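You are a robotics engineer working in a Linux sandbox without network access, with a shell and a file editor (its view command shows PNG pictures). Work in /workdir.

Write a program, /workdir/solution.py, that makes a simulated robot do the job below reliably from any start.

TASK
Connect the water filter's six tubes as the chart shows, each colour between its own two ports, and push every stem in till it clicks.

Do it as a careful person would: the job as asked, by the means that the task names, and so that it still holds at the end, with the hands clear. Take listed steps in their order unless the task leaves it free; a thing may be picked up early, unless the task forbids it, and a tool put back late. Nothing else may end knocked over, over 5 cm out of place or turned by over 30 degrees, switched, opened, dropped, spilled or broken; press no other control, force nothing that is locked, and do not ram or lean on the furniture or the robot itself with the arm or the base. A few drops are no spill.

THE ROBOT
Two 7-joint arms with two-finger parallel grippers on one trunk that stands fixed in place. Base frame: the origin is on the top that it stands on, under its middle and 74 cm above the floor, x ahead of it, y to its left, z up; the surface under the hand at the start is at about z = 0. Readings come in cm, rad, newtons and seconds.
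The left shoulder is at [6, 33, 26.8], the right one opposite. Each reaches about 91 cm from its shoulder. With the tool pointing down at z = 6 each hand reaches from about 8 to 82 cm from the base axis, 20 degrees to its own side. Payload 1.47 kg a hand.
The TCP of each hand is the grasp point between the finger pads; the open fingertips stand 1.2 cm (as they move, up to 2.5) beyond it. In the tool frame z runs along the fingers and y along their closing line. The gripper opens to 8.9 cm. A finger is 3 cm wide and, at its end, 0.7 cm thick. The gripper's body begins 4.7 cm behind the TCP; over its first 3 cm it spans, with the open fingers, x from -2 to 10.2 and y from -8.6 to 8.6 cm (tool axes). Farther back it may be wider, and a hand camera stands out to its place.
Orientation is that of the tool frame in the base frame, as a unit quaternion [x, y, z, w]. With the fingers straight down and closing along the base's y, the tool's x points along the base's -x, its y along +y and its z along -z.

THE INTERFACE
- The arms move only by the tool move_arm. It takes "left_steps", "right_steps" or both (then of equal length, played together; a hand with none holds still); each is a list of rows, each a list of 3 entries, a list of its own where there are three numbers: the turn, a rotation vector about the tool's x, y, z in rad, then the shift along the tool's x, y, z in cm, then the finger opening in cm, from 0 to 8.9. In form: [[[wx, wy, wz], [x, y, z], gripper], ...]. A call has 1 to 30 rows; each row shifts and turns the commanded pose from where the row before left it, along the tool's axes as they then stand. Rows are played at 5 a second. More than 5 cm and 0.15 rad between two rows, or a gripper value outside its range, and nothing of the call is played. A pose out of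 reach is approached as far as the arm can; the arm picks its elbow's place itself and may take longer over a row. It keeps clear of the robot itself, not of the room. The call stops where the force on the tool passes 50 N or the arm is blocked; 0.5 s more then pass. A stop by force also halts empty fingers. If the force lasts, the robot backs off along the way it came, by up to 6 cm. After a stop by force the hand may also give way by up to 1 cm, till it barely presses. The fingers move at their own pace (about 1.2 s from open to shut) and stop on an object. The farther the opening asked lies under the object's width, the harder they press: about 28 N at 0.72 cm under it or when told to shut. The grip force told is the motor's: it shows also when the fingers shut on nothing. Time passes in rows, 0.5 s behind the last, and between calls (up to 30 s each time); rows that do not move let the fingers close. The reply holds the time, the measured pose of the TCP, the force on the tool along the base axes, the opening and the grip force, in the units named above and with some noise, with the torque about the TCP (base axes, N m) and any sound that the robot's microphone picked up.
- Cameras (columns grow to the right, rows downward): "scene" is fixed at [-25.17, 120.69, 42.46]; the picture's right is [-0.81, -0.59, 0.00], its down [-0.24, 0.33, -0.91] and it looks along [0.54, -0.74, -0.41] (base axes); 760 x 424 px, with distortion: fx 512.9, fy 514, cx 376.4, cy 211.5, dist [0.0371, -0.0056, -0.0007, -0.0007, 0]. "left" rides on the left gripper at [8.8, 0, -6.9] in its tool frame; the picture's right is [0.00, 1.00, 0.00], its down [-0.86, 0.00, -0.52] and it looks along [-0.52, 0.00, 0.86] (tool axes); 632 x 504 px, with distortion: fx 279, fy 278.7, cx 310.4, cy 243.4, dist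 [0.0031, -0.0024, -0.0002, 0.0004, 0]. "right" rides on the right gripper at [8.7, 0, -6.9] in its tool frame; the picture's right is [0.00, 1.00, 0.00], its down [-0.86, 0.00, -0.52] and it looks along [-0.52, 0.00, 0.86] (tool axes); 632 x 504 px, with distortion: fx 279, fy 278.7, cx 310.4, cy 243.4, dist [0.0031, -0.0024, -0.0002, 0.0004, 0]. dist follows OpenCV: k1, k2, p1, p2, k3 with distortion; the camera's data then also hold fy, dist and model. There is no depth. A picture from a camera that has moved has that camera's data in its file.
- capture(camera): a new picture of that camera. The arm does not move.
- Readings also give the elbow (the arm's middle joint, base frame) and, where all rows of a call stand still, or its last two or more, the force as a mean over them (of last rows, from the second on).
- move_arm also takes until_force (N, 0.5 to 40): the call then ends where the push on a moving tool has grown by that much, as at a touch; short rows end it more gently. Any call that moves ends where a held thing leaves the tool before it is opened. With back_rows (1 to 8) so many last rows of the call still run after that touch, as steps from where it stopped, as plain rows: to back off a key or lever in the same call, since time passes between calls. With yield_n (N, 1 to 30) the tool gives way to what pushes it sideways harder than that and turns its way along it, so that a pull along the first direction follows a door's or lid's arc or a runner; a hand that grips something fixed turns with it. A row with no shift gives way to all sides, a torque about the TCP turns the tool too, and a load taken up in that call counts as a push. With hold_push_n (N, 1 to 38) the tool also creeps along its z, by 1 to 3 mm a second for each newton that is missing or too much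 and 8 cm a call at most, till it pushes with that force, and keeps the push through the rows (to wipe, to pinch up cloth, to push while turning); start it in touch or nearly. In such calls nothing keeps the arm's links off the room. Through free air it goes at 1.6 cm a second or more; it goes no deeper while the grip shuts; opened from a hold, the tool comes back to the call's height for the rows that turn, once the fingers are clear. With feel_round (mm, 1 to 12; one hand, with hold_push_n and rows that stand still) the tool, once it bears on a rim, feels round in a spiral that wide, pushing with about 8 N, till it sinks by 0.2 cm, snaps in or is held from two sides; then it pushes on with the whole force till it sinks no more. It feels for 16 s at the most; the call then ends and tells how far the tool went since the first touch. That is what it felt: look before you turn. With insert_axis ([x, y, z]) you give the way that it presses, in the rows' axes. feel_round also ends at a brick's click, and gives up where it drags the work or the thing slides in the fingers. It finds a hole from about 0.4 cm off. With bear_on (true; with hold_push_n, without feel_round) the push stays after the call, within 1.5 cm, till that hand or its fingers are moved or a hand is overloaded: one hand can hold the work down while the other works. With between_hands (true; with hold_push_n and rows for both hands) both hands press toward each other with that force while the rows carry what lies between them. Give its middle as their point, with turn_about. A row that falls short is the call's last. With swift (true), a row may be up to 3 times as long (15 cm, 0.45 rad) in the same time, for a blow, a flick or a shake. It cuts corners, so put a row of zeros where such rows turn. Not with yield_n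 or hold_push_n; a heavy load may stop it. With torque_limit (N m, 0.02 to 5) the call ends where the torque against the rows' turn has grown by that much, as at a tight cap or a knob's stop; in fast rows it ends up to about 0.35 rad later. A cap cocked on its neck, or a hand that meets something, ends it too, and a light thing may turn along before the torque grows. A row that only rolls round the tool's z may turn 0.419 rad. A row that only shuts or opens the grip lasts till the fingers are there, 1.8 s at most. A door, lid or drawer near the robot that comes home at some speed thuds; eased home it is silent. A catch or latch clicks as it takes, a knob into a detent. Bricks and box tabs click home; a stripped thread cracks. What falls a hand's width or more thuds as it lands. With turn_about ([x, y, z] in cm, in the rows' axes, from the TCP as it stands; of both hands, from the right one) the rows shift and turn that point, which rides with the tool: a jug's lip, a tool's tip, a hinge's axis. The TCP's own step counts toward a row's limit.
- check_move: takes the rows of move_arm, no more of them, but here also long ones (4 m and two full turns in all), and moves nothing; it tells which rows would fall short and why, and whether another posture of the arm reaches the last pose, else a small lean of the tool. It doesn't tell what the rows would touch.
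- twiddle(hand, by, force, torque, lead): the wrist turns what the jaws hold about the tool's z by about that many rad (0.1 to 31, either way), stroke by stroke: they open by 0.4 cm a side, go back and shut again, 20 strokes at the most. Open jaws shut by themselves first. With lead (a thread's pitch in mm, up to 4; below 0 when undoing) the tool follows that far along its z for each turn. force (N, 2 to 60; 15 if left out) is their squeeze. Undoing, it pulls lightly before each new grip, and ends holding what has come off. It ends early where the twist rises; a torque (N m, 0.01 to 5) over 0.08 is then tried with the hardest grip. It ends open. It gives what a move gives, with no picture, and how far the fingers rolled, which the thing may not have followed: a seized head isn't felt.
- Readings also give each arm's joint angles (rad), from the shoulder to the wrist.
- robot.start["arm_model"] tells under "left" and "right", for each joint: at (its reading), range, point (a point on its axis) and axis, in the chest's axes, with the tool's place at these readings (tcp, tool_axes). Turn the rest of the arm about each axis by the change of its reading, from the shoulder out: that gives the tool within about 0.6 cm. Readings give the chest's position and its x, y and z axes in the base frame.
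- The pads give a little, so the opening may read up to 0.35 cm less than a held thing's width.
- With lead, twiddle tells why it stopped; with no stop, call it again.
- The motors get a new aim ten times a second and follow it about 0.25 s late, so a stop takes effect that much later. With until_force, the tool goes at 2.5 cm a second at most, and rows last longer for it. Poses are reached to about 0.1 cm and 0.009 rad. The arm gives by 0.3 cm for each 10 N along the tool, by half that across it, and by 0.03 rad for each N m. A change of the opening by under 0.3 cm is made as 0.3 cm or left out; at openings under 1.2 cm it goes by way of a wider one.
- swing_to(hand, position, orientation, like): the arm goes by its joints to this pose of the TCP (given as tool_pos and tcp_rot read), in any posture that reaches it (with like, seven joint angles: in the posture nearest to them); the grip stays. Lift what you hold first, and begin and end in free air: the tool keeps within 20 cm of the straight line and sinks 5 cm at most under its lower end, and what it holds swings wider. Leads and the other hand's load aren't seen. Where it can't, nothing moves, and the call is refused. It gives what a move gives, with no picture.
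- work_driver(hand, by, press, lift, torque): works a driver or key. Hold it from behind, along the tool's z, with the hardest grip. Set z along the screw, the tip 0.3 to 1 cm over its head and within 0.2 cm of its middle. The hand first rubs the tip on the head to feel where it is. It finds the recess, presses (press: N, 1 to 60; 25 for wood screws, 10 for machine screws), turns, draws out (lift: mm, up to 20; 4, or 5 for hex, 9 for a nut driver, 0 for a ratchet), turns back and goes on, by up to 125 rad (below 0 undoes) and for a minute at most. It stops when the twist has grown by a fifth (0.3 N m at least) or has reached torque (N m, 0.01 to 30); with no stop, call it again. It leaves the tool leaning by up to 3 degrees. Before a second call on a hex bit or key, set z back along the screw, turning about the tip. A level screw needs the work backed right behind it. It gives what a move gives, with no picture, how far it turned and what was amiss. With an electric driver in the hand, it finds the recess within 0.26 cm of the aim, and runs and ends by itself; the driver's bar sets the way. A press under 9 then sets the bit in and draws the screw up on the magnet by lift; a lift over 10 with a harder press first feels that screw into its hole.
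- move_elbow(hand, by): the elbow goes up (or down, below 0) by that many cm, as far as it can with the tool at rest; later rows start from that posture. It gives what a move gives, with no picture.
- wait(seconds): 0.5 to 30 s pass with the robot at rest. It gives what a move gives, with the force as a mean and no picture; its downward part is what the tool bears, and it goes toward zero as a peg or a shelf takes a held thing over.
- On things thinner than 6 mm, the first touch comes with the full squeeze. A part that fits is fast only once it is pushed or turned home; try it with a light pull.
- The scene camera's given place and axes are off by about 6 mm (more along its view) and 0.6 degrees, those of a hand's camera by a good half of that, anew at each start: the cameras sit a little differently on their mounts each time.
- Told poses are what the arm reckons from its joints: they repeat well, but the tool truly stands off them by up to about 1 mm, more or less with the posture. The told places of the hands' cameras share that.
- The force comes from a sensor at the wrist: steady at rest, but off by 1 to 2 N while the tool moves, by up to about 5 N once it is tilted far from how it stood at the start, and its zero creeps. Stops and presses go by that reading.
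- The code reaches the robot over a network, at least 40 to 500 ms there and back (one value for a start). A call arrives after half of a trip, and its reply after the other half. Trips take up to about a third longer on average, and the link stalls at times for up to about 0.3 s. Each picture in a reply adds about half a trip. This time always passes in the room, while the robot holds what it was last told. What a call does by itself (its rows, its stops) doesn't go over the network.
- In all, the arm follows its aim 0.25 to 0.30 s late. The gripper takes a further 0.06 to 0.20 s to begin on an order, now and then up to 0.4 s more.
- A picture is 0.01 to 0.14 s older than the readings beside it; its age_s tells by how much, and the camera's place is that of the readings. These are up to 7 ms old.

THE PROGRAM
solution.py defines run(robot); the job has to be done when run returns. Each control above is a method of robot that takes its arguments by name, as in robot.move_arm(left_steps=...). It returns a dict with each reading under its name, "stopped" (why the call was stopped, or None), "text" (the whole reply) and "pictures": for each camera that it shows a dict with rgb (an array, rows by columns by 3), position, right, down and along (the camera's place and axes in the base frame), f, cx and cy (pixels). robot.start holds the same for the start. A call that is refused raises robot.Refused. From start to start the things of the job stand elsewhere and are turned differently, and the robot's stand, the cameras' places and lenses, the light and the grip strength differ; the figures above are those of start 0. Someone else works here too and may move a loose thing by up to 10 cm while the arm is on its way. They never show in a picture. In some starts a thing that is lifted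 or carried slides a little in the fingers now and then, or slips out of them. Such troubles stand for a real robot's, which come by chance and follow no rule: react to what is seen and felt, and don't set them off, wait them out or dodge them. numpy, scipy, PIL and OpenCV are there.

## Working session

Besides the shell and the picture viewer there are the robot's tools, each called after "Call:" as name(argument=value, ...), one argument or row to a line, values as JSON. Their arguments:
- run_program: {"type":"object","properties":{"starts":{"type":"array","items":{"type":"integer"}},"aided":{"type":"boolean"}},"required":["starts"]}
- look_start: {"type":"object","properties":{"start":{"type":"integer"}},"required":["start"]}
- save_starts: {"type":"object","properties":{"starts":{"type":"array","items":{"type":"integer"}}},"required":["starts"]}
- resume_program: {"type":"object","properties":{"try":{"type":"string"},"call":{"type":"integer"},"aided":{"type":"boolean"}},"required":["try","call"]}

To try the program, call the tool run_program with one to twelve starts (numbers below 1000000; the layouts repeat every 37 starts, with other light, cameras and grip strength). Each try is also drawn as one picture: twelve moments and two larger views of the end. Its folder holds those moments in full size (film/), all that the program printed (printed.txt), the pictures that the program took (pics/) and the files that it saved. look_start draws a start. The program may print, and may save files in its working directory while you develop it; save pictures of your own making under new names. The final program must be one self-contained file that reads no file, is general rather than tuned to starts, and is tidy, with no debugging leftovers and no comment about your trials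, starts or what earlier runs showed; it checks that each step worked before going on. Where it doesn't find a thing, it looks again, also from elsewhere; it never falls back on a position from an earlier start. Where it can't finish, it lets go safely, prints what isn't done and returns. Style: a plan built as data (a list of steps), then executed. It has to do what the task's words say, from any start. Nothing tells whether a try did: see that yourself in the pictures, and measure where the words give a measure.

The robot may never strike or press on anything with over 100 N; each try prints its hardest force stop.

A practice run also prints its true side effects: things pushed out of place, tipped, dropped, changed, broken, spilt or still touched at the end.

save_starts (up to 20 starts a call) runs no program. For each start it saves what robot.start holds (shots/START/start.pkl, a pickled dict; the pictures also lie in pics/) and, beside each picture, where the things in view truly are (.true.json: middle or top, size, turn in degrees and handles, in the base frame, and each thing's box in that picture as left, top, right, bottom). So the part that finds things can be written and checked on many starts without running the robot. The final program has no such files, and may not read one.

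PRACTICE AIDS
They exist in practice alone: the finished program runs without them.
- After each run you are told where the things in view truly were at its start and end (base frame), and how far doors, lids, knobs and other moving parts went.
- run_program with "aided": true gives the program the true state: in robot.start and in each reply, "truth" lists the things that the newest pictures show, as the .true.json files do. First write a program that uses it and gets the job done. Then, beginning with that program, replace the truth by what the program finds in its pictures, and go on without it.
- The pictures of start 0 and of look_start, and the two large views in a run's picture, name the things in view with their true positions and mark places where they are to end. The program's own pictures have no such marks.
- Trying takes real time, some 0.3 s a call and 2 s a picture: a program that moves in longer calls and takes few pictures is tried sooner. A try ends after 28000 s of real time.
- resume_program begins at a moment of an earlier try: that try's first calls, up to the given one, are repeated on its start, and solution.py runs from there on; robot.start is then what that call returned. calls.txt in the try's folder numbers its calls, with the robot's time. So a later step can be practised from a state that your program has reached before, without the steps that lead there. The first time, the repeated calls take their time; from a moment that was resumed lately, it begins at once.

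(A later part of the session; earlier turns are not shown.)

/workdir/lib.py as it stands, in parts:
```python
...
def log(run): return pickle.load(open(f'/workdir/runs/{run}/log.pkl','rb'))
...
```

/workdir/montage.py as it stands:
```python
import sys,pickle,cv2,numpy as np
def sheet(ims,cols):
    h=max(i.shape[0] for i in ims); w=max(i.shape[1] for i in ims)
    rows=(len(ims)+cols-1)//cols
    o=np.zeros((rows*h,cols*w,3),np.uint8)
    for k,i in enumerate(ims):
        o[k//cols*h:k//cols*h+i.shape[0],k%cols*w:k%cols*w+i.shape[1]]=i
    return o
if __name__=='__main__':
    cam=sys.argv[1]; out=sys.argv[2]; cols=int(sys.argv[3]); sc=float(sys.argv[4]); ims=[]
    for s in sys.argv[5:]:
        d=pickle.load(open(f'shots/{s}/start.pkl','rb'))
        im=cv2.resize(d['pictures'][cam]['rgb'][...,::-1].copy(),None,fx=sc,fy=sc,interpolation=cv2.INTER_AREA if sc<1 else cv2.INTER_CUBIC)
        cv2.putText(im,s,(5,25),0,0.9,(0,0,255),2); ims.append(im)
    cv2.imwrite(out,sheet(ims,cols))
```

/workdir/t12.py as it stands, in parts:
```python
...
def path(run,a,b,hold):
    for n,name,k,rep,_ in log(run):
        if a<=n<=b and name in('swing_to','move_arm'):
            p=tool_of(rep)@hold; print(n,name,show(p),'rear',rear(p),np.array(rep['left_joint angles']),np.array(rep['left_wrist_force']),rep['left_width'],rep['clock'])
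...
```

Call:
run_program(
  starts=[19,20,22,23,25,26,27,29,30,32,33,34],
  aided=true,
)

```text
start 19: the program ran to its end; ended at 1137 s after 741 calls; force stops 0; side effects: none; picture: runs/020_start19/film.png
truly, at the start (base frame, cm): red tube middle [23.5, 79.2, 0.8]; red stem plug middle [11.4, 82.9, 0.7], turned 75.0 degrees; red stem plug middle [35.3, 74.4, 0.7], turned 62.0 degrees; yellow tube middle [28.3, 8.5, 0.5]; yellow stem plug middle [17.7, 7.3, 0.7], turned 96.0 degrees; yellow stem plug middle [38.9, 9.6, 0.7], turned 96.0 degrees; green tube middle [29.9, 86.0, 0.5]; green stem plug middle [19.2, 85.5, 0.7], turned 93.0 degrees; green stem plug middle [40.6, 86.5, 0.7], turned 93.0 degrees; blue tube middle [29.7, 19.8, 0.4]; blue stem plug middle [15.0, 20.2, 0.7], turned 89.0 degrees; blue stem plug middle [44.4, 19.4, 0.7], turned 88.0 degrees; black tube middle [36.0, 79.5, 0.4]; black stem plug middle [21.4, 78.2, 0.7], turned 96.0 degrees; black stem plug middle [50.7, 80.5, 0.7], turned 93.0 degrees; white tube middle [27.8, 13.0, 0.4]
truly, at the end (base frame, cm): red tube middle [28.5, 64.7, 12.9]; red stem plug middle [22.6, 60.5, 6.8], turned 155.0 degrees; red stem plug middle [34.2, 68.5, 6.8], turned 50.0 degrees; yellow tube middle [39.8, 57.4, 12.6]; yellow stem plug middle [39.8, 53.1, 6.8], turned -170.0 degrees; yellow stem plug middle [39.8, 60.6, 6.8], turned -171.0 degrees; green tube middle [22.7, 48.5, 12.5]; green stem plug middle [22.6, 53.0, 6.8], turned 162.0 degrees; green stem plug middle [22.6, 44.2, 6.8], turned -150.0 degrees; blue tube middle [31.1, 38.5, 13.2]; blue stem plug middle [39.8, 42.1, 6.8], turned -32.0 degrees; blue stem plug middle [22.6, 35.4, 6.8], turned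 -119.0 degrees; black tube middle [38.5, 36.9, 13.1]; black stem plug middle [37.2, 27.5, 6.8], turned 171.0 degrees; black stem plug middle [39.8, 46.3, 6.8], turned 180.0 degrees; white tube middle [33.5, 31.4, 12.7]
filled 12 clock 1136.9 ['blue/polisher in: forced sweep', 'black/drain: forced sweep', 'red/supply: the plug is not where it was', 'red/supply: the plug is not where it was']

start 20: the program ran to its end; ended at 1078 s after 700 calls; force stops 0; side effects: none; picture: runs/020_start20/film.png
truly, at the start (base frame, cm): red tube middle [37.0, 83.1, 0.4]; red stem plug middle [24.5, 80.9, 0.7], turned 99.0 degrees; red stem plug middle [49.5, 85.4, 0.7], turned 100.0 degrees; yellow tube middle [23.4, 8.3, 0.5]; yellow stem plug middle [33.9, 6.2, 0.7], turned 79.0 degrees; green tube middle [24.6, 85.8, 0.5]; green stem plug middle [14.1, 83.7, 0.7], turned 101.0 degrees; green stem plug middle [35.1, 88.0, 0.7], turned 102.0 degrees; blue tube middle [28.9, 20.2, 0.4]; blue stem plug middle [14.2, 20.2, 0.7], turned 90.0 degrees; blue stem plug middle [43.6, 20.2, 0.7], turned 90.0 degrees; black tube middle [27.3, 77.9, 0.4]; black stem plug middle [12.7, 79.0, 0.7], turned 86.0 degrees; black stem plug middle [42.0, 76.8, 0.7], turned 86.0 degrees; white tube middle [24.8, 15.8, 0.4]; white stem plug middle [37.5, 15.1, 0.7], turned 87.0 degrees
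truly, at the end (base frame, cm): red tube middle [28.3, 64.3, 12.9]; red stem plug middle [34.2, 68.5, 6.8], turned -28.0 degrees; red stem plug middle [22.6, 60.5, 6.8], turned -122.0 degrees; yellow tube middle [39.8, 57.2, 12.7]; yellow stem plug middle [39.8, 53.0, 6.8], turned -164.0 degrees; yellow stem plug middle [39.8, 60.5, 6.8], turned -170.0 degrees; green tube middle [22.7, 48.6, 12.5]; green stem plug middle [22.6, 53.0, 6.8], turned 165.0 degrees; green stem plug middle [22.6, 44.2, 6.8], turned -154.0 degrees; blue tube middle [31.1, 38.8, 13.2]; blue stem plug middle [39.8, 42.1, 6.8], turned -29.0 degrees; blue stem plug middle [22.6, 35.4, 6.8], turned -4.0 degrees; black tube middle [38.5, 36.9, 13.1]; black stem plug middle [37.2, 27.5, 6.8], turned 170.0 degrees; black stem plug middle [39.8, 46.3, 6.8], turned 163.0 degrees; white tube middle [33.5, 31.4, 12.8]
filled 12 clock 1077.9 ['blue/polisher in: forced sweep', 'black/drain: forced sweep']

start 22: the program ran to its end; ended at 1200 s after 741 calls; force stops 0; side effects: none; picture: runs/020_start22/film.png
truly, at the start (base frame, cm): red tube middle [22.9, 79.0, 0.4]; red stem plug middle [10.2, 79.2, 0.7], turned 89.0 degrees; red stem plug middle [35.6, 78.9, 0.7], turned 90.0 degrees; yellow tube middle [25.9, 8.8, 0.5]; yellow stem plug middle [36.6, 9.7, 0.7], turned 94.0 degrees; green tube middle [33.3, 84.4, 0.5]; green stem plug middle [22.6, 83.4, 0.7], turned 95.0 degrees; green stem plug middle [43.9, 85.3, 0.7], turned 95.0 degrees; blue tube middle [34.2, 21.2, 0.4]; blue stem plug middle [19.5, 19.9, 0.7], turned 95.0 degrees; blue stem plug middle [48.8, 22.5, 0.7], turned 95.0 degrees; black tube middle [27.9, 76.6, 0.4]; black stem plug middle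 [13.3, 74.8, 0.7], turned 97.0 degrees; black stem plug middle [42.5, 78.5, 0.7], turned 98.0 degrees; white tube middle [43.5, 14.9, 0.4]; white stem plug middle [30.9, 13.2, 0.7], turned 98.0 degrees
truly, at the end (base frame, cm): red tube middle [28.4, 64.3, 12.9]; red stem plug middle [34.2, 68.5, 6.8], turned -30.0 degrees; red stem plug middle [22.6, 60.5, 6.8], turned -120.0 degrees; yellow tube middle [39.8, 57.3, 12.7]; yellow stem plug middle [39.8, 53.0, 6.8], turned -167.0 degrees; yellow stem plug middle [39.8, 60.5, 6.8], turned -174.0 degrees; green tube middle [22.7, 48.5, 12.5]; green stem plug middle [22.6, 53.0, 6.8], turned 151.0 degrees; green stem plug middle [22.6, 44.2, 6.8], turned -151.0 degrees; blue tube middle [31.1, 38.8, 13.2]; blue stem plug middle [39.8, 42.1, 6.8], turned -35.0 degrees; blue stem plug middle [22.6, 35.4, 6.8], turned -22.0 degrees; black tube middle [38.4, 36.9, 13.1]; black stem plug middle [39.8, 46.3, 6.8], turned -16.0 degrees; black stem plug middle [37.2, 27.5, 6.8], turned 9.0 degrees; white tube middle [33.5, 31.2, 12.7]
filled 12 clock 1200.2 ['blue/polisher in: forced sweep', 'black/drain: forced sweep']

start 23: the program ran to its end; ended at 1436 s after 724 calls; force stops 0; side effects: none; picture: runs/020_start23/film.png
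truly, at the start (base frame, cm): red tube middle [40.2, 80.3, 0.4]; red stem plug middle [27.6, 78.8, 0.7], turned 96.0 degrees; red stem plug middle [52.8, 81.7, 0.7], turned 96.0 degrees; yellow tube middle [37.8, 7.3, 0.5]; yellow stem plug middle [27.9, 11.3, 0.7], turned 68.0 degrees; yellow stem plug middle [47.7, 3.2, 0.7], turned 68.0 degrees; green tube middle [19.6, 82.5, 0.5]; green stem plug middle [9.5, 78.8, 0.7], turned 110.0 degrees; green stem plug middle [29.6, 86.2, 0.7], turned 110.0 degrees; blue tube middle [36.6, 19.8, 0.4]; blue stem plug middle [22.0, 18.2, 0.7], turned 96.0 degrees; blue stem plug middle [51.2, 21.4, 0.7], turned 96.0 degrees; black tube middle [38.0, 76.0, 0.4]; black stem plug middle [23.3, 75.4, 0.7], turned 92.0 degrees; black stem plug middle [52.7, 76.6, 0.7], turned 92.0 degrees; white tube middle [23.0, 15.9, 0.4]
truly, at the end (base frame, cm): red tube middle [28.4, 64.2, 12.9]; red stem plug middle [34.2, 68.5, 6.8], turned -30.0 degrees; red stem plug middle [22.6, 60.5, 6.8], turned -121.0 degrees; yellow tube middle [40.1, 57.0, 12.1]; yellow stem plug middle [39.8, 53.0, 6.8], turned -165.0 degrees; yellow stem plug middle [39.8, 60.5, 6.8], turned -175.0 degrees; green tube middle [22.7, 48.5, 12.5]; green stem plug middle [22.6, 44.2, 6.8], turned 31.0 degrees; green stem plug middle [22.6, 53.0, 6.8], turned -18.0 degrees; blue tube middle [31.1, 38.8, 13.2]; blue stem plug middle [39.8, 42.1, 6.8], turned -29.0 degrees; blue stem plug middle [22.6, 35.4, 6.8], turned -13.0 degrees; black tube middle [38.4, 36.9, 13.1]; black stem plug middle [39.8, 46.3, 6.8], turned -30.0 degrees; black stem plug middle [37.2, 27.5, 6.8], turned 2.0 degrees; white tube middle [33.2, 31.5, 12.7]
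filled 12 clock 1435.5 ['blue/polisher in: forced sweep', 'black/drain: forced sweep']

start 25: the program ran to its end; ended at 1338 s after 786 calls; force stops 0; side effects: none; picture: runs/020_start25/film.png
truly, at the start (base frame, cm): red tube middle [24.9, 74.4, 0.5]; red stem plug middle [12.3, 72.5, 0.7], turned 100.0 degrees; red stem plug middle [37.5, 76.1, 0.7], turned 97.0 degrees; yellow tube middle [23.0, 7.2, 0.5]; yellow stem plug middle [33.4, 9.7, 0.7], turned 103.0 degrees; green tube middle [20.1, 84.4, 0.5]; green stem plug middle [10.7, 79.2, 0.7], turned 119.0 degrees; green stem plug middle [29.5, 89.5, 0.7], turned 118.0 degrees; blue tube middle [47.1, 21.2, 0.4]; blue stem plug middle [32.4, 20.0, 0.7], turned 95.0 degrees; blue stem plug middle [61.7, 22.5, 0.7], turned 95.0 degrees; black tube middle [33.6, 79.1, 0.4]; black stem plug middle [19.3, 76.1, 0.7], turned 100.0 degrees; black stem plug middle [47.8, 83.0, 0.7], turned 108.0 degrees; white tube middle [29.1, 18.2, 0.4]; white stem plug middle [16.4, 19.6, 0.7], turned 83.0 degrees
truly, at the end (base frame, cm): red tube middle [28.4, 64.2, 12.9]; red stem plug middle [22.6, 60.5, 6.8], turned 46.0 degrees; red stem plug middle [34.2, 68.5, 6.8], turned 173.0 degrees; yellow tube middle [39.8, 57.1, 12.7]; yellow stem plug middle [39.8, 53.0, 6.8], turned -167.0 degrees; yellow stem plug middle [39.8, 60.5, 6.8], turned -169.0 degrees; green tube middle [22.6, 48.5, 12.5]; green stem plug middle [22.6, 44.2, 6.8], turned 30.0 degrees; green stem plug middle [22.6, 53.0, 6.8], turned -16.0 degrees; blue tube middle [31.1, 38.8, 13.2]; blue stem plug middle [39.8, 42.1, 6.8], turned -31.0 degrees; blue stem plug middle [22.6, 35.4, 6.8], turned -1.0 degrees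; black tube middle [38.5, 36.9, 13.1]; black stem plug middle [37.2, 27.5, 6.8], turned 167.0 degrees; black stem plug middle [39.8, 46.3, 6.8], turned 165.0 degrees; white tube middle [33.5, 31.3, 12.7]
filled 12 clock 1337.7 ['green/membrane in: the tube is not in the fingers as it should be', 'white/faucet: forced sweep', 'blue/polisher in: forced sweep', 'black/membrane waste: the tube is not in the fingers as it should be', 'black/membrane waste: the tube is not in the fingers as it should be']

start 26: the program ran to its end; ended at 1487 s after 774 calls; force stops 0; side effects: none; picture: runs/020_start26/film.png
truly, at the start (base frame, cm): red tube middle [26.3, 77.6, 0.4]; red stem plug middle [15.1, 71.7, 0.7], turned 119.0 degrees; red stem plug middle [37.7, 83.3, 0.7], turned 116.0 degrees; yellow tube middle [38.5, 6.7, 0.5]; yellow stem plug middle [27.9, 8.5, 0.7], turned 81.0 degrees; yellow stem plug middle [48.9, 4.5, 0.7], turned 77.0 degrees; green tube middle [18.3, 83.9, 0.5]; green stem plug middle [8.6, 79.4, 0.7], turned 114.0 degrees; green stem plug middle [27.9, 88.7, 0.7], turned 117.0 degrees; blue tube middle [33.0, 14.5, 0.8]; blue stem plug middle [20.1, 21.6, 0.7], turned 61.0 degrees; blue stem plug middle [45.6, 7.0, 0.7], turned 57.0 degrees; black tube middle [40.5, 76.2, 0.4]; black stem plug middle [25.8, 75.5, 0.7], turned 95.0 degrees; black stem plug middle [55.2, 76.1, 0.7], turned 88.0 degrees; white tube middle [33.2, 16.0, 0.4]
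truly, at the end (base frame, cm): red tube middle [28.4, 64.3, 12.9]; red stem plug middle [34.2, 68.5, 6.8], turned -30.0 degrees; red stem plug middle [22.6, 60.5, 6.8], turned -120.0 degrees; yellow tube middle [39.8, 57.1, 12.7]; yellow stem plug middle [39.8, 53.1, 6.8], turned -159.0 degrees; yellow stem plug middle [39.8, 60.5, 6.8], turned -171.0 degrees; green tube middle [22.7, 48.5, 12.5]; green stem plug middle [22.6, 44.2, 6.8], turned 31.0 degrees; green stem plug middle [22.6, 53.0, 6.8], turned -16.0 degrees; blue tube middle [31.2, 38.8, 13.1]; blue stem plug middle [39.7, 42.1, 6.8], turned 134.0 degrees; blue stem plug middle [22.6, 35.4, 6.8], turned 78.0 degrees; black tube middle [38.5, 36.8, 13.1]; black stem plug middle [37.2, 27.5, 6.8], turned 165.0 degrees; black stem plug middle [39.8, 46.3, 6.8], turned 167.0 degrees; white tube middle [33.5, 31.3, 12.8]
filled 12 clock 1486.5 ['white/faucet: forced sweep', 'blue/polisher in: forced sweep', 'red/sediment in: the tube is not in the fingers as it should be']

start 27: the program ran to its end; ended at 1072 s after 684 calls; force stops 0; side effects: none; picture: runs/020_start27/film.png
truly, at the start (base frame, cm): red tube middle [22.0, 77.7, 0.4]; red stem plug middle [9.4, 76.6, 0.7], turned 95.0 degrees; red stem plug middle [34.7, 78.9, 0.7], turned 95.0 degrees; yellow tube middle [30.1, 8.5, 0.5]; yellow stem plug middle [40.6, 10.7, 0.7], turned 102.0 degrees; green tube middle [37.9, 83.2, 0.5]; green stem plug middle [27.3, 83.8, 0.7], turned 87.0 degrees; green stem plug middle [48.6, 82.7, 0.7], turned 87.0 degrees; blue tube middle [34.1, 19.4, 0.4]; blue stem plug middle [19.5, 19.9, 0.7], turned 88.0 degrees; blue stem plug middle [48.8, 18.9, 0.7], turned 88.0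 degrees; black tube middle [40.2, 74.3, 0.4]; black stem plug middle [25.7, 76.4, 0.7], turned 82.0 degrees; black stem plug middle [54.8, 72.2, 0.7], turned 82.0 degrees; white tube middle [37.0, 15.3, 0.4]; white stem plug middle [24.3, 15.8, 0.7], turned 88.0 degrees
truly, at the end (base frame, cm): red tube middle [28.4, 64.3, 12.9]; red stem plug middle [34.2, 68.5, 6.8], turned -25.0 degrees; red stem plug middle [22.6, 60.5, 6.8], turned -118.0 degrees; yellow tube middle [39.8, 57.1, 12.7]; yellow stem plug middle [39.8, 60.5, 6.8], turned 6.0 degrees; yellow stem plug middle [39.8, 53.0, 6.8], turned 14.0 degrees; green tube middle [22.7, 48.5, 12.5]; green stem plug middle [22.6, 53.0, 6.8], turned 162.0 degrees; green stem plug middle [22.6, 44.2, 6.8], turned -150.0 degrees; blue tube middle [31.2, 38.8, 13.2]; blue stem plug middle [39.8, 42.1, 6.8], turned -32.0 degrees; blue stem plug middle [22.6, 35.4, 6.8], turned 0.0 degrees; black tube middle [38.5, 36.9, 13.1]; black stem plug middle [37.2, 27.5, 6.8], turned 169.0 degrees; black stem plug middle [39.8, 46.3, 6.8], turned 170.0 degrees; white tube middle [33.5, 31.2, 12.7]
truly, parts that move: light switch rocker turns from -7 (shut) to 7 (open) degrees: 7 at the start, 7 to 7 on the way, 7 at the end
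filled 12 clock 1071.4 ['black/membrane waste: the tube is not in the fingers as it should be']

start 29: the program ran to its end; ended at 1422 s after 1221 calls; force stops 2, the hardest at 60 N; side effects: none; picture: runs/020_start29/film.png
truly, at the start (base frame, cm): red tube middle [42.2, 87.6, 0.5]; red stem plug middle [29.5, 87.6, 0.7], turned 90.0 degrees; red stem plug middle [54.9, 87.4, 0.7], turned 90.0 degrees; yellow tube middle [33.3, 8.5, 0.5]; yellow stem plug middle [23.0, 5.5, 0.7], turned 106.0 degrees; yellow stem plug middle [43.6, 11.4, 0.7], turned 106.0 degrees; green tube middle [33.0, 89.4, 0.5]; green stem plug middle [22.3, 88.4, 0.7], turned 96.0 degrees; green stem plug middle [43.6, 90.4, 0.7], turned 95.0 degrees; blue tube middle [25.7, 21.6, 0.4]; blue stem plug middle [40.3, 19.9, 0.7], turned 83.0 degrees; black tube middle [39.0, 78.7, 0.4]; black stem plug middle [25.1, 74.2, 0.7], turned 110.0 degrees; black stem plug middle [53.2, 82.7, 0.7], turned 105.0 degrees; white tube middle [39.9, 17.3, 0.4]; white stem plug middle [27.2, 15.8, 0.7], turned 97.0 degrees
truly, at the end (base frame, cm): red tube middle [28.4, 64.2, 12.9]; red stem plug middle [34.2, 68.5, 6.8], turned 58.0 degrees; red stem plug middle [22.6, 60.5, 6.8], turned -135.0 degrees; yellow tube middle [39.8, 57.4, 12.6]; yellow stem plug middle [39.8, 53.0, 6.8], turned -167.0 degrees; yellow stem plug middle [39.8, 60.5, 6.8], turned -172.0 degrees; green tube middle [22.7, 48.6, 12.5]; green stem plug middle [22.6, 44.2, 6.8], turned 31.0 degrees; green stem plug middle [22.6, 53.0, 6.8], turned -17.0 degrees; blue tube middle [31.1, 38.8, 13.2]; blue stem plug middle [39.8, 42.1, 6.8], turned -33.0 degrees; blue stem plug middle [22.6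, 35.4, 6.8], turned -11.0 degrees; black tube middle [38.5, 36.8, 13.1]; black stem plug middle [37.2, 27.5, 6.8], turned 167.0 degrees; black stem plug middle [39.8, 46.3, 6.8], turned 166.0 degrees; white tube middle [33.5, 31.3, 12.8]
filled 12 clock 1421.9 ['blue/membrane pure: the arm did not get through with the plug', 'yellow/carbon in: the arm did not get through with the plug', 'yellow/carbon in: there is no place to look from', 'black/drain: there is no place to look from', 'black/drain: there is no place to look from', 'black/drain: there is no place to look from', 'black/drain: there is no place to look from', '-1: there is no place to look from', '-1: there is no place to look from', '-1: there is no place to look from', '-1: there is no place to look from', 'black/drain: there is no place to look from', 'black/drain: there is no place to look from', '-1: there is no place to look from']

start 30: the program ran to its end; ended at 1595 s after 840 calls; force stops 0; side effects: none; picture: runs/020_start30/film.png
truly, at the start (base frame, cm): red tube middle [35.2, 79.3, 0.7]; red stem plug middle [22.6, 78.0, 0.7], turned 92.0 degrees; red stem plug middle [47.8, 81.2, 0.7], turned 98.0 degrees; yellow tube middle [25.9, 6.7, 0.5]; yellow stem plug middle [36.6, 5.6, 0.7], turned 83.0 degrees; green tube middle [32.7, 88.9, 0.5]; green stem plug middle [22.0, 89.7, 0.7], turned 86.0 degrees; green stem plug middle [43.4, 88.1, 0.7], turned 86.0 degrees; blue tube middle [36.3, 17.2, 0.4]; blue stem plug middle [21.7, 19.1, 0.7], turned 83.0 degrees; blue stem plug middle [50.9, 15.4, 0.7], turned 83.0 degrees; black tube middle [21.6, 80.0, 0.4]; black stem plug middle [7.1, 82.5, 0.7], turned 82.0 degrees; black stem plug middle [36.0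, 76.9, 0.7], turned 76.0 degrees; white tube middle [32.7, 13.3, 0.6]; white stem plug middle [20.1, 12.9, 0.7], turned 91.0 degrees
truly, at the end (base frame, cm): red tube middle [28.4, 64.9, 12.8]; red stem plug middle [34.2, 68.5, 6.8], turned -152.0 degrees; red stem plug middle [22.6, 60.5, 6.8], turned 2.0 degrees; yellow tube middle [39.8, 57.2, 12.7]; yellow stem plug middle [39.8, 53.1, 6.8], turned -171.0 degrees; yellow stem plug middle [39.8, 60.6, 6.8], turned -165.0 degrees; green tube middle [22.6, 48.4, 12.0]; green stem plug middle [22.6, 44.2, 6.8], turned 26.0 degrees; green stem plug middle [22.6, 53.0, 6.8], turned -16.0 degrees; blue tube middle [31.2, 39.0, 13.1]; blue stem plug middle [39.8, 42.1, 6.8], turned -36.0 degrees; blue stem plug middle [22.6, 35.4, 6.8], turned -12.0 degrees; black tube middle [33.8, 39.2, 12.8]; black stem plug middle [39.8, 46.3, 6.8], turned -27.0 degrees; black stem plug middle [25.5, 29.8, 7.8], turned -52.0 degrees; white tube middle [33.5, 31.6, 12.7]
filled 11 clock 1594.6 ['black/drain: the free plug could not be taken where it hung', 'black/drain: there is no room for the fingers', 'black/drain: the free plug could not be taken where it hung', 'black/drain: the free plug could not be taken where it hung', 'black/drain: the free plug could not be taken where it hung', 'black/drain: the free plug could not be taken where it hung', 'black/drain: the free plug could not be taken where it hung', 'black/drain: the free plug could not be taken where it hung']

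start 32: the program ran to its end; ended at 1134 s after 719 calls; force stops 0; side effects: none; picture: runs/020_start32/film.png
truly, at the start (base frame, cm): red tube middle [46.1, 80.1, 0.8]; red stem plug middle [34.8, 85.8, 0.7], turned 55.0 degrees; red stem plug middle [57.8, 75.1, 0.7], turned 68.0 degrees; yellow tube middle [23.2, 6.8, 0.5]; yellow stem plug middle [33.8, 8.4, 0.7], turned 98.0 degrees; green tube middle [35.2, 82.6, 0.5]; green stem plug middle [24.5, 83.5, 0.7], turned 85.0 degrees; green stem plug middle [45.9, 81.7, 0.7], turned 85.0 degrees; blue tube middle [38.1, 18.3, 0.4]; blue stem plug middle [23.4, 18.2, 0.7], turned 91.0 degrees; blue stem plug middle [52.8, 18.5, 0.7], turned 91.0 degrees; black tube middle [32.8, 77.0, 0.4]; black stem plug middle [18.4, 80.2, 0.7], turned 80.0 degrees; black stem plug middle [46.9, 72.8, 0.7], turned 71.0 degrees; white tube middle [33.9, 12.2, 0.4]; white stem plug middle [21.2, 12.1, 0.7], turned 90.0 degrees
truly, at the end (base frame, cm): red tube middle [28.5, 64.7, 12.9]; red stem plug middle [34.1, 68.5, 6.8], turned -136.0 degrees; red stem plug middle [22.6, 60.5, 6.8], turned -28.0 degrees; yellow tube middle [39.8, 57.4, 12.6]; yellow stem plug middle [39.8, 53.1, 6.8], turned -165.0 degrees; yellow stem plug middle [39.8, 60.6, 6.8], turned -165.0 degrees; green tube middle [22.7, 48.6, 12.5]; green stem plug middle [22.6, 44.2, 6.8], turned 31.0 degrees; green stem plug middle [22.6, 53.0, 6.8], turned -17.0 degrees; blue tube middle [31.1, 38.7, 13.3]; blue stem plug middle [39.7, 42.1, 6.8], turned -29.0 degrees; blue stem plug middle [22.6, 35.4, 6.8], turned -15.0 degrees; black tube middle [38.5, 36.9, 13.1]; black stem plug middle [37.2, 27.5, 6.8], turned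 164.0 degrees; black stem plug middle [39.8, 46.3, 6.8], turned 168.0 degrees; white tube middle [33.5, 31.3, 12.7]
filled 12 clock 1133.5 []

start 33: the program ran to its end; ended at 1117 s after 735 calls; force stops 0; side effects: none; picture: runs/020_start33/film.png
truly, at the start (base frame, cm): red tube middle [25.5, 76.6, 0.4]; red stem plug middle [13.7, 71.9, 0.7], turned 111.0 degrees; red stem plug middle [37.4, 81.1, 0.7], turned 110.0 degrees; yellow tube middle [32.6, 7.6, 0.5]; yellow stem plug middle [43.1, 9.3, 0.7], turned 99.0 degrees; green tube middle [29.0, 86.8, 0.5]; green stem plug middle [18.3, 86.8, 0.7], turned 90.0 degrees; green stem plug middle [39.7, 86.8, 0.7], turned 90.0 degrees; blue tube middle [31.1, 19.1, 0.4]; blue stem plug middle [16.4, 18.6, 0.7], turned 92.0 degrees; blue stem plug middle [45.8, 19.7, 0.7], turned 92.0 degrees; black tube middle [42.5, 74.1, 0.4]; black stem plug middle [27.8, 74.9, 0.7], turned 89.0 degrees; black stem plug middle [57.1, 72.6, 0.7], turned 83.0 degrees; white tube middle [22.0, 14.1, 0.4]; white stem plug middle [34.7, 14.8, 0.7], turned 93.0 degrees
truly, at the end (base frame, cm): red tube middle [28.4, 64.1, 12.9]; red stem plug middle [34.2, 68.5, 6.8], turned 9.0 degrees; red stem plug middle [22.6, 60.5, 6.8], turned -130.0 degrees; yellow tube middle [39.9, 57.3, 12.7]; yellow stem plug middle [39.8, 60.5, 6.8], turned 28.0 degrees; yellow stem plug middle [39.8, 53.0, 6.8], turned -3.0 degrees; green tube middle [22.7, 48.6, 12.5]; green stem plug middle [22.6, 53.0, 6.8], turned 165.0 degrees; green stem plug middle [22.6, 44.2, 6.8], turned -153.0 degrees; blue tube middle [31.2, 38.7, 13.3]; blue stem plug middle [39.8, 42.1, 6.8], turned -30.0 degrees; blue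 stem plug middle [22.6, 35.4, 6.8], turned -32.0 degrees; black tube middle [38.6, 36.7, 13.1]; black stem plug middle [39.8, 46.3, 6.8], turned 91.0 degrees; black stem plug middle [37.2, 27.5, 6.8], turned -123.0 degrees; white tube middle [33.5, 31.5, 12.8]
filled 12 clock 1116.7 []

start 34: the program ran to its end; ended at 1035 s after 637 calls; force stops 0; side effects: none; picture: runs/020_start34/film.png
truly, at the start (base frame, cm): red tube middle [29.1, 81.8, 0.4]; red stem plug middle [16.4, 81.7, 0.7], turned 90.0 degrees; red stem plug middle [41.8, 81.9, 0.7], turned 90.0 degrees; yellow tube middle [24.2, 9.6, 0.5]; yellow stem plug middle [34.9, 10.2, 0.7], turned 93.0 degrees; green tube middle [36.7, 88.6, 0.5]; green stem plug middle [26.1, 90.2, 0.7], turned 81.0 degrees; green stem plug middle [47.2, 87.0, 0.7], turned 81.0 degrees; blue tube middle [29.7, 19.9, 0.4]; blue stem plug middle [15.0, 19.1, 0.7], turned 93.0 degrees; blue stem plug middle [44.3, 20.8, 0.7], turned 93.0 degrees; black tube middle [39.2, 76.4, 0.4]; black stem plug middle [24.6, 77.8, 0.7], turned 85.0 degrees; black stem plug middle [53.9, 75.0, 0.7], turned 85.0 degrees; white tube middle [35.6, 16.5, 0.4]; white stem plug middle [22.9, 16.6, 0.7], turned 90.0 degrees
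truly, at the end (base frame, cm): red tube middle [28.3, 64.2, 12.9]; red stem plug middle [34.2, 68.5, 6.8], turned -30.0 degrees; red stem plug middle [22.6, 60.5, 6.8], turned -122.0 degrees; yellow tube middle [39.8, 57.2, 12.7]; yellow stem plug middle [39.8, 53.0, 6.8], turned -166.0 degrees; yellow stem plug middle [39.8, 60.5, 6.8], turned 180.0 degrees; green tube middle [22.7, 48.5, 12.5]; green stem plug middle [22.6, 44.2, 6.8], turned 35.0 degrees; green stem plug middle [22.6, 53.0, 6.8], turned -16.0 degrees; blue tube middle [31.2, 38.8, 13.2]; blue stem plug middle [39.8, 42.1, 6.8], turned -31.0 degrees; blue stem plug middle [22.6, 35.4, 6.8], turned -3.0 degrees; black tube middle [38.5, 36.8, 13.1]; black stem plug middle [37.2, 27.5, 6.8], turned 167.0 degrees; black stem plug middle [39.8, 46.3, 6.8], turned 165.0 degrees; white tube middle [33.5, 31.5, 12.7]
filled 12 clock 1034.1 []
```

```bash
cd /workdir; grep -n "STOPPED\|TROUBLE\|REFUSED\|^==" runs/020_start29/notes.txt | cut -c1-190 | head -60; cat tr.py
```

```text
1:== make_room at call 0 clock 0.00 real 0.00
2:== survey at call 2 clock 2.60 real 4.02
3:== plug_in green membrane in carbon out at call 23 clock 31.50 real 65.03
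38:== plug_in green carbon out membrane in at call 65 clock 104.20 real 233.21
45:REFUSED 79 swing_to it found no way there; nothing moved
46:REFUSED 81 swing_to it found no way there; nothing moved
47:REFUSED 83 swing_to it found no way there; nothing moved
69:== plug_in white polisher out faucet at call 127 clock 186.60 real 440.08
70:REFUSED 132 swing_to it found no way there; nothing moved
71:REFUSED 133 swing_to it found no way there; nothing moved
72:REFUSED 135 swing_to it found no way there; nothing moved
96:== plug_in white faucet polisher out at call 171 clock 258.20 real 616.17
126:== plug_in blue membrane pure polisher in at call 235 clock 355.90 real 852.13
127:REFUSED 237 swing_to it found no way there; nothing moved
128:REFUSED 238 swing_to it found no way there; nothing moved
129:REFUSED 239 swing_to it found no way there; nothing moved
130:REFUSED 241 swing_to it found no way there; nothing moved
131:REFUSED 242 swing_to it found no way there; nothing moved
132:REFUSED 243 swing_to it found no way there; nothing moved
133:REFUSED 245 swing_to it found no way there; nothing moved
134:REFUSED 246 swing_to it found no way there; nothing moved
135:REFUSED 247 swing_to it found no way there; nothing moved
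147:REFUSED 264 swing_to it found no way there; nothing moved
148:REFUSED 265 swing_to it found no way there; nothing moved
149:REFUSED 266 swing_to it found no way there; nothing moved
150:REFUSED 268 swing_to it found no way there; nothing moved
151:REFUSED 270 swing_to it found no way there; nothing moved
152:REFUSED 271 swing_to it found no way there; nothing moved
153:TROUBLE 272 the arm did not get through with the plug
155:REFUSED 275 swing_to it found no way there; nothing moved
156:REFUSED 276 swing_to it found no way there; nothing moved
157:REFUSED 277 swing_to it found no way there; nothing moved
158:REFUSED 279 swing_to it found no way there; nothing moved
161:== plug_in blue membrane pure polisher in at call 286 clock 400.30 real 959.69
162:REFUSED 288 swing_to it found no way there; nothing moved
163:REFUSED 289 swing_to it found no way there; nothing moved
164:REFUSED 290 swing_to it found no way there; nothing moved
165:REFUSED 292 swing_to it found no way there; nothing moved
166:REFUSED 294 swing_to it found no way there; nothing moved
167:REFUSED 295 swing_to it found no way there; nothing moved
168:REFUSED 296 swing_to it found no way there; nothing moved
193:== plug_in blue polisher in membrane pure at call 338 clock 472.80 real 1152.71
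194:REFUSED 341 swing_to it found no way there; nothing moved
195:REFUSED 343 swing_to it found no way there; nothing moved
196:REFUSED 345 swing_to it found no way there; nothing moved
198:REFUSED 354 swing_to it found no way there; nothing moved
199:REFUSED 356 swing_to it found no way there; nothing moved
200:REFUSED 358 swing_to it found no way there; nothing moved
205:REFUSED 363 swing_to it found no way there; nothing moved
206:REFUSED 364 swing_to it found no way there; nothing moved
207:REFUSED 365 swing_to it found no way there; nothing moved
229:== plug_in yellow carbon in sediment out at call 413 clock 575.90 real 1440.29
230:REFUSED 415 swing_to it found no way there; nothing moved
231:REFUSED 416 swing_to it found no way there; nothing moved
232:REFUSED 418 swing_to it found no way there; nothing moved
233:REFUSED 420 swing_to it found no way there; nothing moved
234:REFUSED 421 swing_to it found no way there; nothing moved
235:REFUSED 422 swing_to it found no way there; nothing moved
236:REFUSED 424 swing_to it found no way there; nothing moved
237:REFUSED 425 swing_to it found no way there; nothing moved
#!/usr/bin/env python3
# tr.py run [pattern]: the steps that ended in trouble
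import sys,re
run=sys.argv[1]; pat=sys.argv[2] if len(sys.argv)>2 else ''
t=open(f'/workdir/runs/{run}/notes.txt').read()
for seg in re.split(r'(?m)^(?===)',t):
    if ('TROUBLE' in seg or 'STOPPED' in seg or pat.startswith('+')) and pat.lstrip('+') in seg.split('\n')[0]:
        L=[l for l in seg.split('\n') if l and 'HEARD' not in l and 'candidate' not in l and not l.startswith('    [') and 'twist' not in l]
        out=[];n=0
        for l in L:
            l=re.sub(r'np.float64\((\d\.\d\d)\d*\)',r'\1',l); l=re.sub(r'( \[[^\]]{34,}\])+$','',l); l=re.sub(' +',' ',l)
            n=n+1 if l.startswith(' probe') else 0
            if n<=3: out.append(l[:200])
        print('\n'.join(out))
```

View /workdir/runs/020_start29/film.png

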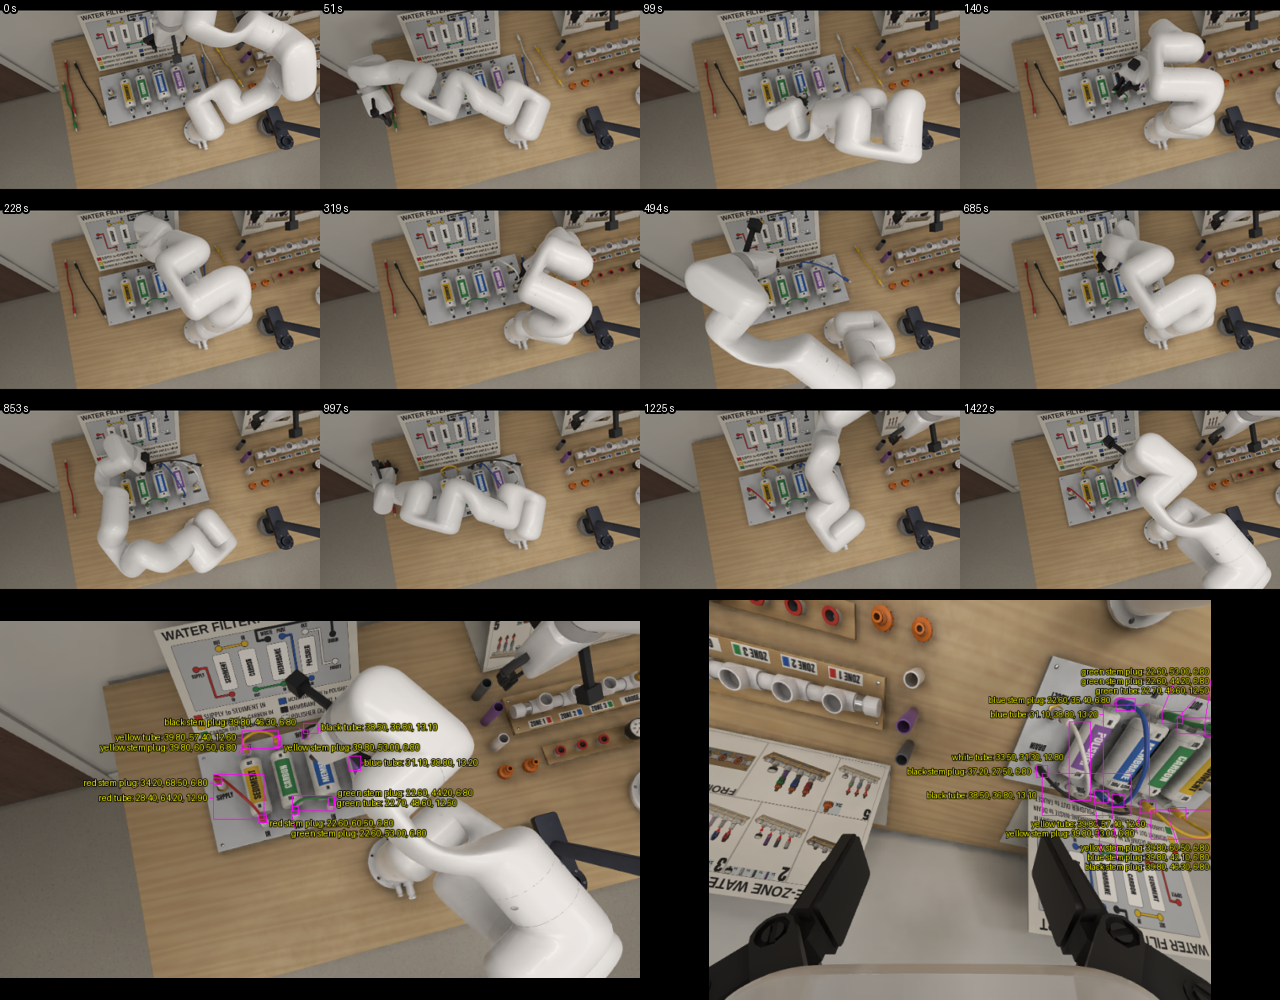

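```bash
cd /workdir && export OMP_NUM_THREADS=1 OPENBLAS_NUM_THREADS=1; grep -n "STOPPED" runs/020_start29/notes.txt | cut -c1-150 | awk '{$1="";$2="";print}' | sed 's/[0-9]\+/N/g' | sort | uniq -c;  grep -n "STOPPED" runs/020_start29/notes.txt | cut -c1-120 | grep -i force; python3 - <<'EOF'
import pickle,numpy as np,glob,re,os
np.set_printoptions(precision=0,suppress=True,linewidth=200)
ref={}
for r in glob.glob('runs/01[678]_*')+glob.glob('runs/020_*'):
    if os.path.exists(r+'/notes.txt'): ref.setdefault(int(r.split('start')[1]),[]).append(open(r+'/notes.txt').read().count('REFUSED'))
for s in range(37):
    st=pickle.load(open(f'shots/{s}/start.pkl','rb')); p=st['pictures']['scene']
    print(s,np.array(p['position']),np.round(np.array(p['along'])*10),ref.get(s),end=' | ' if s%2==0 else '\n')
EOF
```

```text
      1   swing_to stopped (left hand): the force on the tool passed its limit at N N (the readings are from after the stop); the commanded pos
      1   swing_to stopped (right hand): the force on the tool passed its limit at N N (the readings are from after the stop) (hand on the othe
256:STOPPED 456 swing_to stopped (left hand): the force on the tool passed its limit at 50 N (the readings are from afte
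496:STOPPED 890 swing_to stopped (right hand): the force on the tool passed its limit at 60 N (the readings are from aft
0 [-25. 121.  42.] [ 5. -7. -4.] [2, 4] | 1 [  1. 143.  34.] [ 2. -9. -2.] [1]
2 [-34. 124.  40.] [ 6. -8. -3.] [4, 2, 3] | 3 [-15. 138.  35.] [ 4. -9. -2.] [5]
4 [-18. 123.  44.] [ 5. -8. -4.] [3] | 5 [  6.  69. 111.] [  3.  -1. -10.] [1]
6 [  2.  66. 110.] [  3.  -1. -10.] [0] | 7 [-19. 123.  37.] [ 6. -7. -3.] [1, 1]
8 [-22. 128.  37.] [ 5. -8. -3.] [1] | 9 [-10. 129.  49.] [ 5. -8. -4.] [1]
10 [-27. 119.  45.] [ 6. -7. -4.] [2] | 11 [-14. 137.  40.] [ 4. -9. -3.] [0]
12 [-30. 117.  37.] [ 6. -7. -3.] [3] | 13 [  6.  50. 115.] [ 3.  0. -9.] [2]
14 [  2.  52. 110.] [ 3. -0. -9.] [4] | 15 [-25. 119.  45.] [ 6. -7. -4.] [1]
16 [-10. 138.  38.] [ 4. -9. -3.] [1] | 17 [  2.  45. 111.] [  2.   0. -10.] [3]
18 [-23. 133.  35.] [ 5. -8. -2.] [1] | 19 [  0.  34. 110.] [  2.   1. -10.] [6]
20 [-22. 133.  33.] [ 5. -8. -2.] [3] | 21 [ -5. 131.  50.] [ 4. -8. -4.] [3, 1, 1]
22 [-33. 116.  41.] [ 6. -7. -4.] [5] | 23 [  2. 133.  44.] [ 4. -9. -4.] [3]
24 [-28. 118.  50.] [ 6. -7. -4.] [3, 1] | 25 [-32. 129.  35.] [ 5. -8. -2.] [3]
26 [-14. 131.  36.] [ 5. -8. -3.] [0] | 27 [ -0.  68. 107.] [ 3. -1. -9.] [4]
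28 [-15. 128.  50.] [ 5. -8. -4.] [0] | 29 [  1.  53. 112.] [  2.  -1. -10.] [286]
30 [ -2. 126.  68.] [ 3. -7. -6.] [2] | 31 [-21. 127.  44.] [ 5. -8. -4.] [2, 1]
32 [-29. 128.  40.] [ 5. -8. -3.] [4] | 33 [-28. 118.  35.] [ 6. -7. -3.] [5]
34 [-26. 122.  54.] [ 5. -7. -5.] [3] | 35 [-35. 122.  45.] [ 6. -7. -4.] [1]
36 [-27. 131.  50.] [ 5. -8. -4.] None | 
```

```bash
cd /workdir && export OMP_NUM_THREADS=1 OPENBLAS_NUM_THREADS=1; grep "STOPPED" runs/020_start29/notes.txt; python3 - <<'EOF'
from lib import *
L=log('020_start29')
for e in L[:2]+[e for e in L if e[0] in (455,456,889,890)]+L[-2:]:
    r=e[3]
    if 'right_tool_pos' in r: print(e[0],e[1],'R',r['right_tool_pos'],r['right_elbow'],r['right_joint angles'],'L',r['left_tool_pos'],r['left_elbow'],r['left_joint angles'],r['stopped'] and r['stopped'][:30])
print(L[0][3]['text'][:600])
for s in range(37):
    st=pickle.load(open(f'shots/{s}/start.pkl','rb'))
    if s in (0,1,5,29,30,36) : print(s,st['right_tool_pos'],st['left_tool_pos'],st['right_joint angles'],st['left_joint angles'], st['chest position'])
for r in sorted(glob.glob('runs/020_*')):
    e=log(os.path.basename(r))[3][3]; print(r[-2:],e['right_tool_pos'],e['right_elbow'],end=';')
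EOF
```

```text
STOPPED 456 swing_to stopped (left hand): the force on the tool passed its limit at 50 N (the readings are from after the stop); the commanded pose is now the measured one
STOPPED 890 swing_to stopped (right hand): the force on the tool passed its limit at 60 N (the readings are from after the stop) (hand on the other arm); the commanded pose is now the measured one
1 move_arm R [35.71, 6.31, 40.92] [11.01, -26.8, 55.5] [0.813, 0.096, 0.12, 1.405, -0.012, 1.639, -2.21] L [36.25, 40.61, 36.1] [14.82, 9.49, 42.89] [-1.785, -1.126, 0.745, 2.089, 0.717, 1.941, 2.04] None
2 move_arm R [35.75, 6.31, 40.95] [11.1, -26.69, 55.5] [0.812, 0.098, 0.12, 1.403, -0.012, 1.641, -2.21] L [36.22, 40.6, 38.02] [14.7, 10.2, 43.88] [-1.794, -1.087, 0.728, 2.026, 0.693, 1.969, 2.054] None
455 move_arm R [34.07, 6.67, 41.32] [9.4, -28.21, 56.02] [0.817, 0.023, 0.145, 1.496, -0.01, 1.571, -2.269] L [37.49, 10.99, 30.46] [-7.8, 39.4, 52.4] [0.55, -0.7, 0.349, 2.672, -0.806, 0.782, 1.506] None
456 swing_to R [33.65, 7.16, 41.17] [9.38, -28.1, 56.02] [0.829, 0.026, 0.154, 1.496, -0.028, 1.566, -2.276] L [33.42, 10.59, 29.19] [-9.41, 43.8, 49.9] [0.691, -0.853, 0.295, 2.801, -0.737, 0.747, 1.368] stopped (left hand): the force
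889 move_arm R [32.47, 7.42, 40.27] [9.2, -28.1, 56.0] [0.838, 0.021, 0.176, 1.522, -0.044, 1.566, -2.288] L [38.85, 24.25, 39.36] [-1.3, 37.0, 55.42] [0.515, -0.461, 0.01, 2.047, -0.368, 1.59, -1.464] None
890 swing_to R [29.65, 8.83, 39.97] [8.69, -28.1, 55.99] [0.871, 0.012, 0.213, 1.541, -0.052, 1.559, -2.302] L [36.42, 25.71, 38.1] [-1.11, 37.78, 55.3] [0.574, -0.469, -0.037, 2.068, -0.37, 1.688, -1.616] stopped (right hand): the forc
1220 wait R [29.82, 8.87, 39.73] [8.9, -27.9, 56.01] [0.867, 0.023, 0.211, 1.536, -0.049, 1.564, -2.297] L [25.59, 44.76, 40.45] [-13.9, 22.99, 46.59] [-0.471, -1.021, -0.03, 2.349, -0.037, 1.553, 0.03] None
clock: 1.2
left_tool_pos: [36.25, 40.61, 36.1]
left_tcp_rot: [0.0, 1.0, 0.001, 0.001]
left_wrist_force: [-0.1, 0.1, 0.0]
left_moment: [-0.02, -0.01, 0.0]
left_width: 8.87
left_grip_force: 0.1
left_joint angles: [-1.785, -1.126, 0.745, 2.089, 0.717, 1.941, 2.04]
left_elbow: [14.82, 9.49, 42.89]
right_tool_pos: [35.71, 6.31, 40.92]
right_tcp_rot: [0.0, 1.0, 0.0, 0.001]
right_wrist_force: [0.2, 0.5, -0.3]
right_moment: [-0.07, 0.02, -0.01]
right_width: 8.87
right_grip_force: 0.1
right_joint angles: [0.813, 0.096, 0.12, 1.405, -0.012, 1.639, -2.21]
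right_elbow: [11.01, -26.8, 55.5]
right hand out 
0 [46.24, 1.71, 32.06] [6.85, 73.0, 33.53] [0.56, 0.185, 0.173, 1.552, -0.033, 1.408, -2.409] [-1.494, -0.267, -0.047, 2.009, -0.014, 1.4, 1.604] [-0.01, 0.01, 26.8]
1 [38.74, 6.07, 30.92] [6.85, 73.06, 35.92] [0.806, 0.105, 0.072, 1.682, -0.009, 1.354, -2.262] [-1.518, -0.258, -0.026, 1.934, -0.007, 1.466, 1.599] [-0.0, 0.01, 26.79]
5 [48.88, 3.59, 29.98] [6.83, 73.02, 34.73] [0.564, 0.304, 0.176, 1.452, -0.052, 1.389, -2.402] [-1.506, -0.262, -0.037, 1.972, -0.01, 1.433, 1.6] [-0.0, 0.0, 26.82]
29 [38.68, 6.36, 30.28] [36.24, 40.61, 36.11] [0.798, 0.108, 0.086, 1.696, -0.01, 1.335, -2.255] [-1.785, -1.126, 0.745, 2.089, 0.717, 1.941, 2.04] [0.02, 0.02, 26.81]
30 [38.68, 6.19, 32.13] [6.8, 73.04, 35.6] [0.815, 0.106, 0.065, 1.646, -0.007, 1.389, -2.262] [-1.531, -0.26, -0.016, 1.944, -0.005, 1.457, 1.595] [-0.0, 0.02, 26.82]
36 [38.4, 7.79, 30.17] [6.92, 73.03, 30.09] [0.803, 0.143, 0.106, 1.656, -0.016, 1.342, -2.231] [-1.524, -0.267, -0.021, 2.107, -0.007, 1.3, 1.592] [-0.01, 0.02, 26.82]
19 [30.02, -32.05, 44.97] [-6.18, -43.2, 51.99];20 [29.9, -32.02, 44.94] [-6.3, -43.2, 51.89];22 [29.95, -32.03, 44.96] [-7.1, -40.99, 52.32];23 [30.02, -31.89, 44.99] [-7.19, -40.51, 52.41];25 [30.08, -31.95, 45.02] [-6.3, -42.9, 51.99];26 [30.0, -31.98, 45.02] [-5.9, -43.8, 51.92];27 [30.08, -31.91, 44.97] [-6.5, -42.19, 52.2];29 [35.75, 6.31, 40.96] [11.1, -26.69, 55.5];30 [30.09, -31.91, 44.99] [-5.8, -44.1, 51.8];32 [30.0, -32.01, 44.99] [-6.3, -43.0, 52.0];33 [29.95, -31.99, 45.05] [-7.01, -41.2, 52.27];34 [30.04, -32.03, 45.02] [-6.78, -41.62, 52.29];
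```

```bash
cd /workdir && export OMP_NUM_THREADS=1 OPENBLAS_NUM_THREADS=1; python3 - <<'EOF'
from lib import *
L=log('020_start29')
print(L[0][3]['text'][560:]); print(L[0][2]['right_steps'])
for s in range(37):
    st=pickle.load(open(f'shots/{s}/start.pkl','rb'))
    if abs(st['left_tool_pos'][1]-73)>1 or abs(st['right_tool_pos'][1]-4)>5: print(s,st['right_tool_pos'],st['left_tool_pos'],st['left_elbow'])
EOF
```

```text
ow: [11.01, -26.8, 55.5]
right hand out of reach, approached as far as the arm can: row 3 (row 3: the arm would meet the other arm; short by 0.4 cm and 0.0 rad)
right joints allow a turn about the tool's z of: [0.0, -0.873]
chest position: [0.02, 0.02, 26.81]
chest axes: [[1.0, 0.0, 0.0], [0.0, 1.0, 0.0], [0.0, 0.0, 1.0]]
[[[0.0, 0.0, 0.0], [0.9926360147279708, -0.001992636014727971, -3.6819926360147286], 8.9], [[0.0, 0.0, 0.0], [0.9926360147279708, -0.001992636014727971, -3.6819926360147286], 8.9], [[0.0, 0.0, 0.0], [0.9926360147279708, -0.001992636014727971, -3.6819926360147286], 8.9], [[0.0, 0.0, 0.0], [0.9926360147279708, -0.001992636014727971, -3.6819926360147286], 8.9], [[0.0, 0.0, 0.0], [0.5114734926085704, -4.263253695714832, -0.0010314734926085707], 8.9], [[0.0, 0.0, 0.0], [0.5114734926085704, -4.263253695714832, -0.0010314734926085707], 8.9], [[0.0, 0.0, 0.0], [0.5114734926085704, -4.263253695714832, -0.0010314734926085707], 8.9], [[0.0, 0.0, 0.0], [0.5114734926085704, -4.263253695714832, -0.0010314734926085707], 8.9], [[0.0, 0.0, 0.0], [0.5114734926085704, -4.263253695714832, -0.0010314734926085707], 8.9], [[0.0, 0.0, 0.0], [0.5114734926085704, -4.263253695714832, -0.0010314734926085707], 8.9], [[0.0, 0.0, 0.0], [0.5114734926085704, -4.263253695714832, -0.0010314734926085707], 8.9], [[0.0, 0.0, 0.0], [0.5114734926085704, -4.263253695714832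, -0.0010314734926085707], 8.9], [[0.0, 0.0, 0.0], [0.5114734926085704, -4.263253695714832, -0.0010314734926085707], 8.9]]
11 [39.05, 3.23, 36.29] [36.79, 55.56, 37.76] [3.99, 28.99, 56.21]
29 [38.68, 6.36, 30.28] [36.24, 40.61, 36.11] [14.82, 9.49, 42.89]
```

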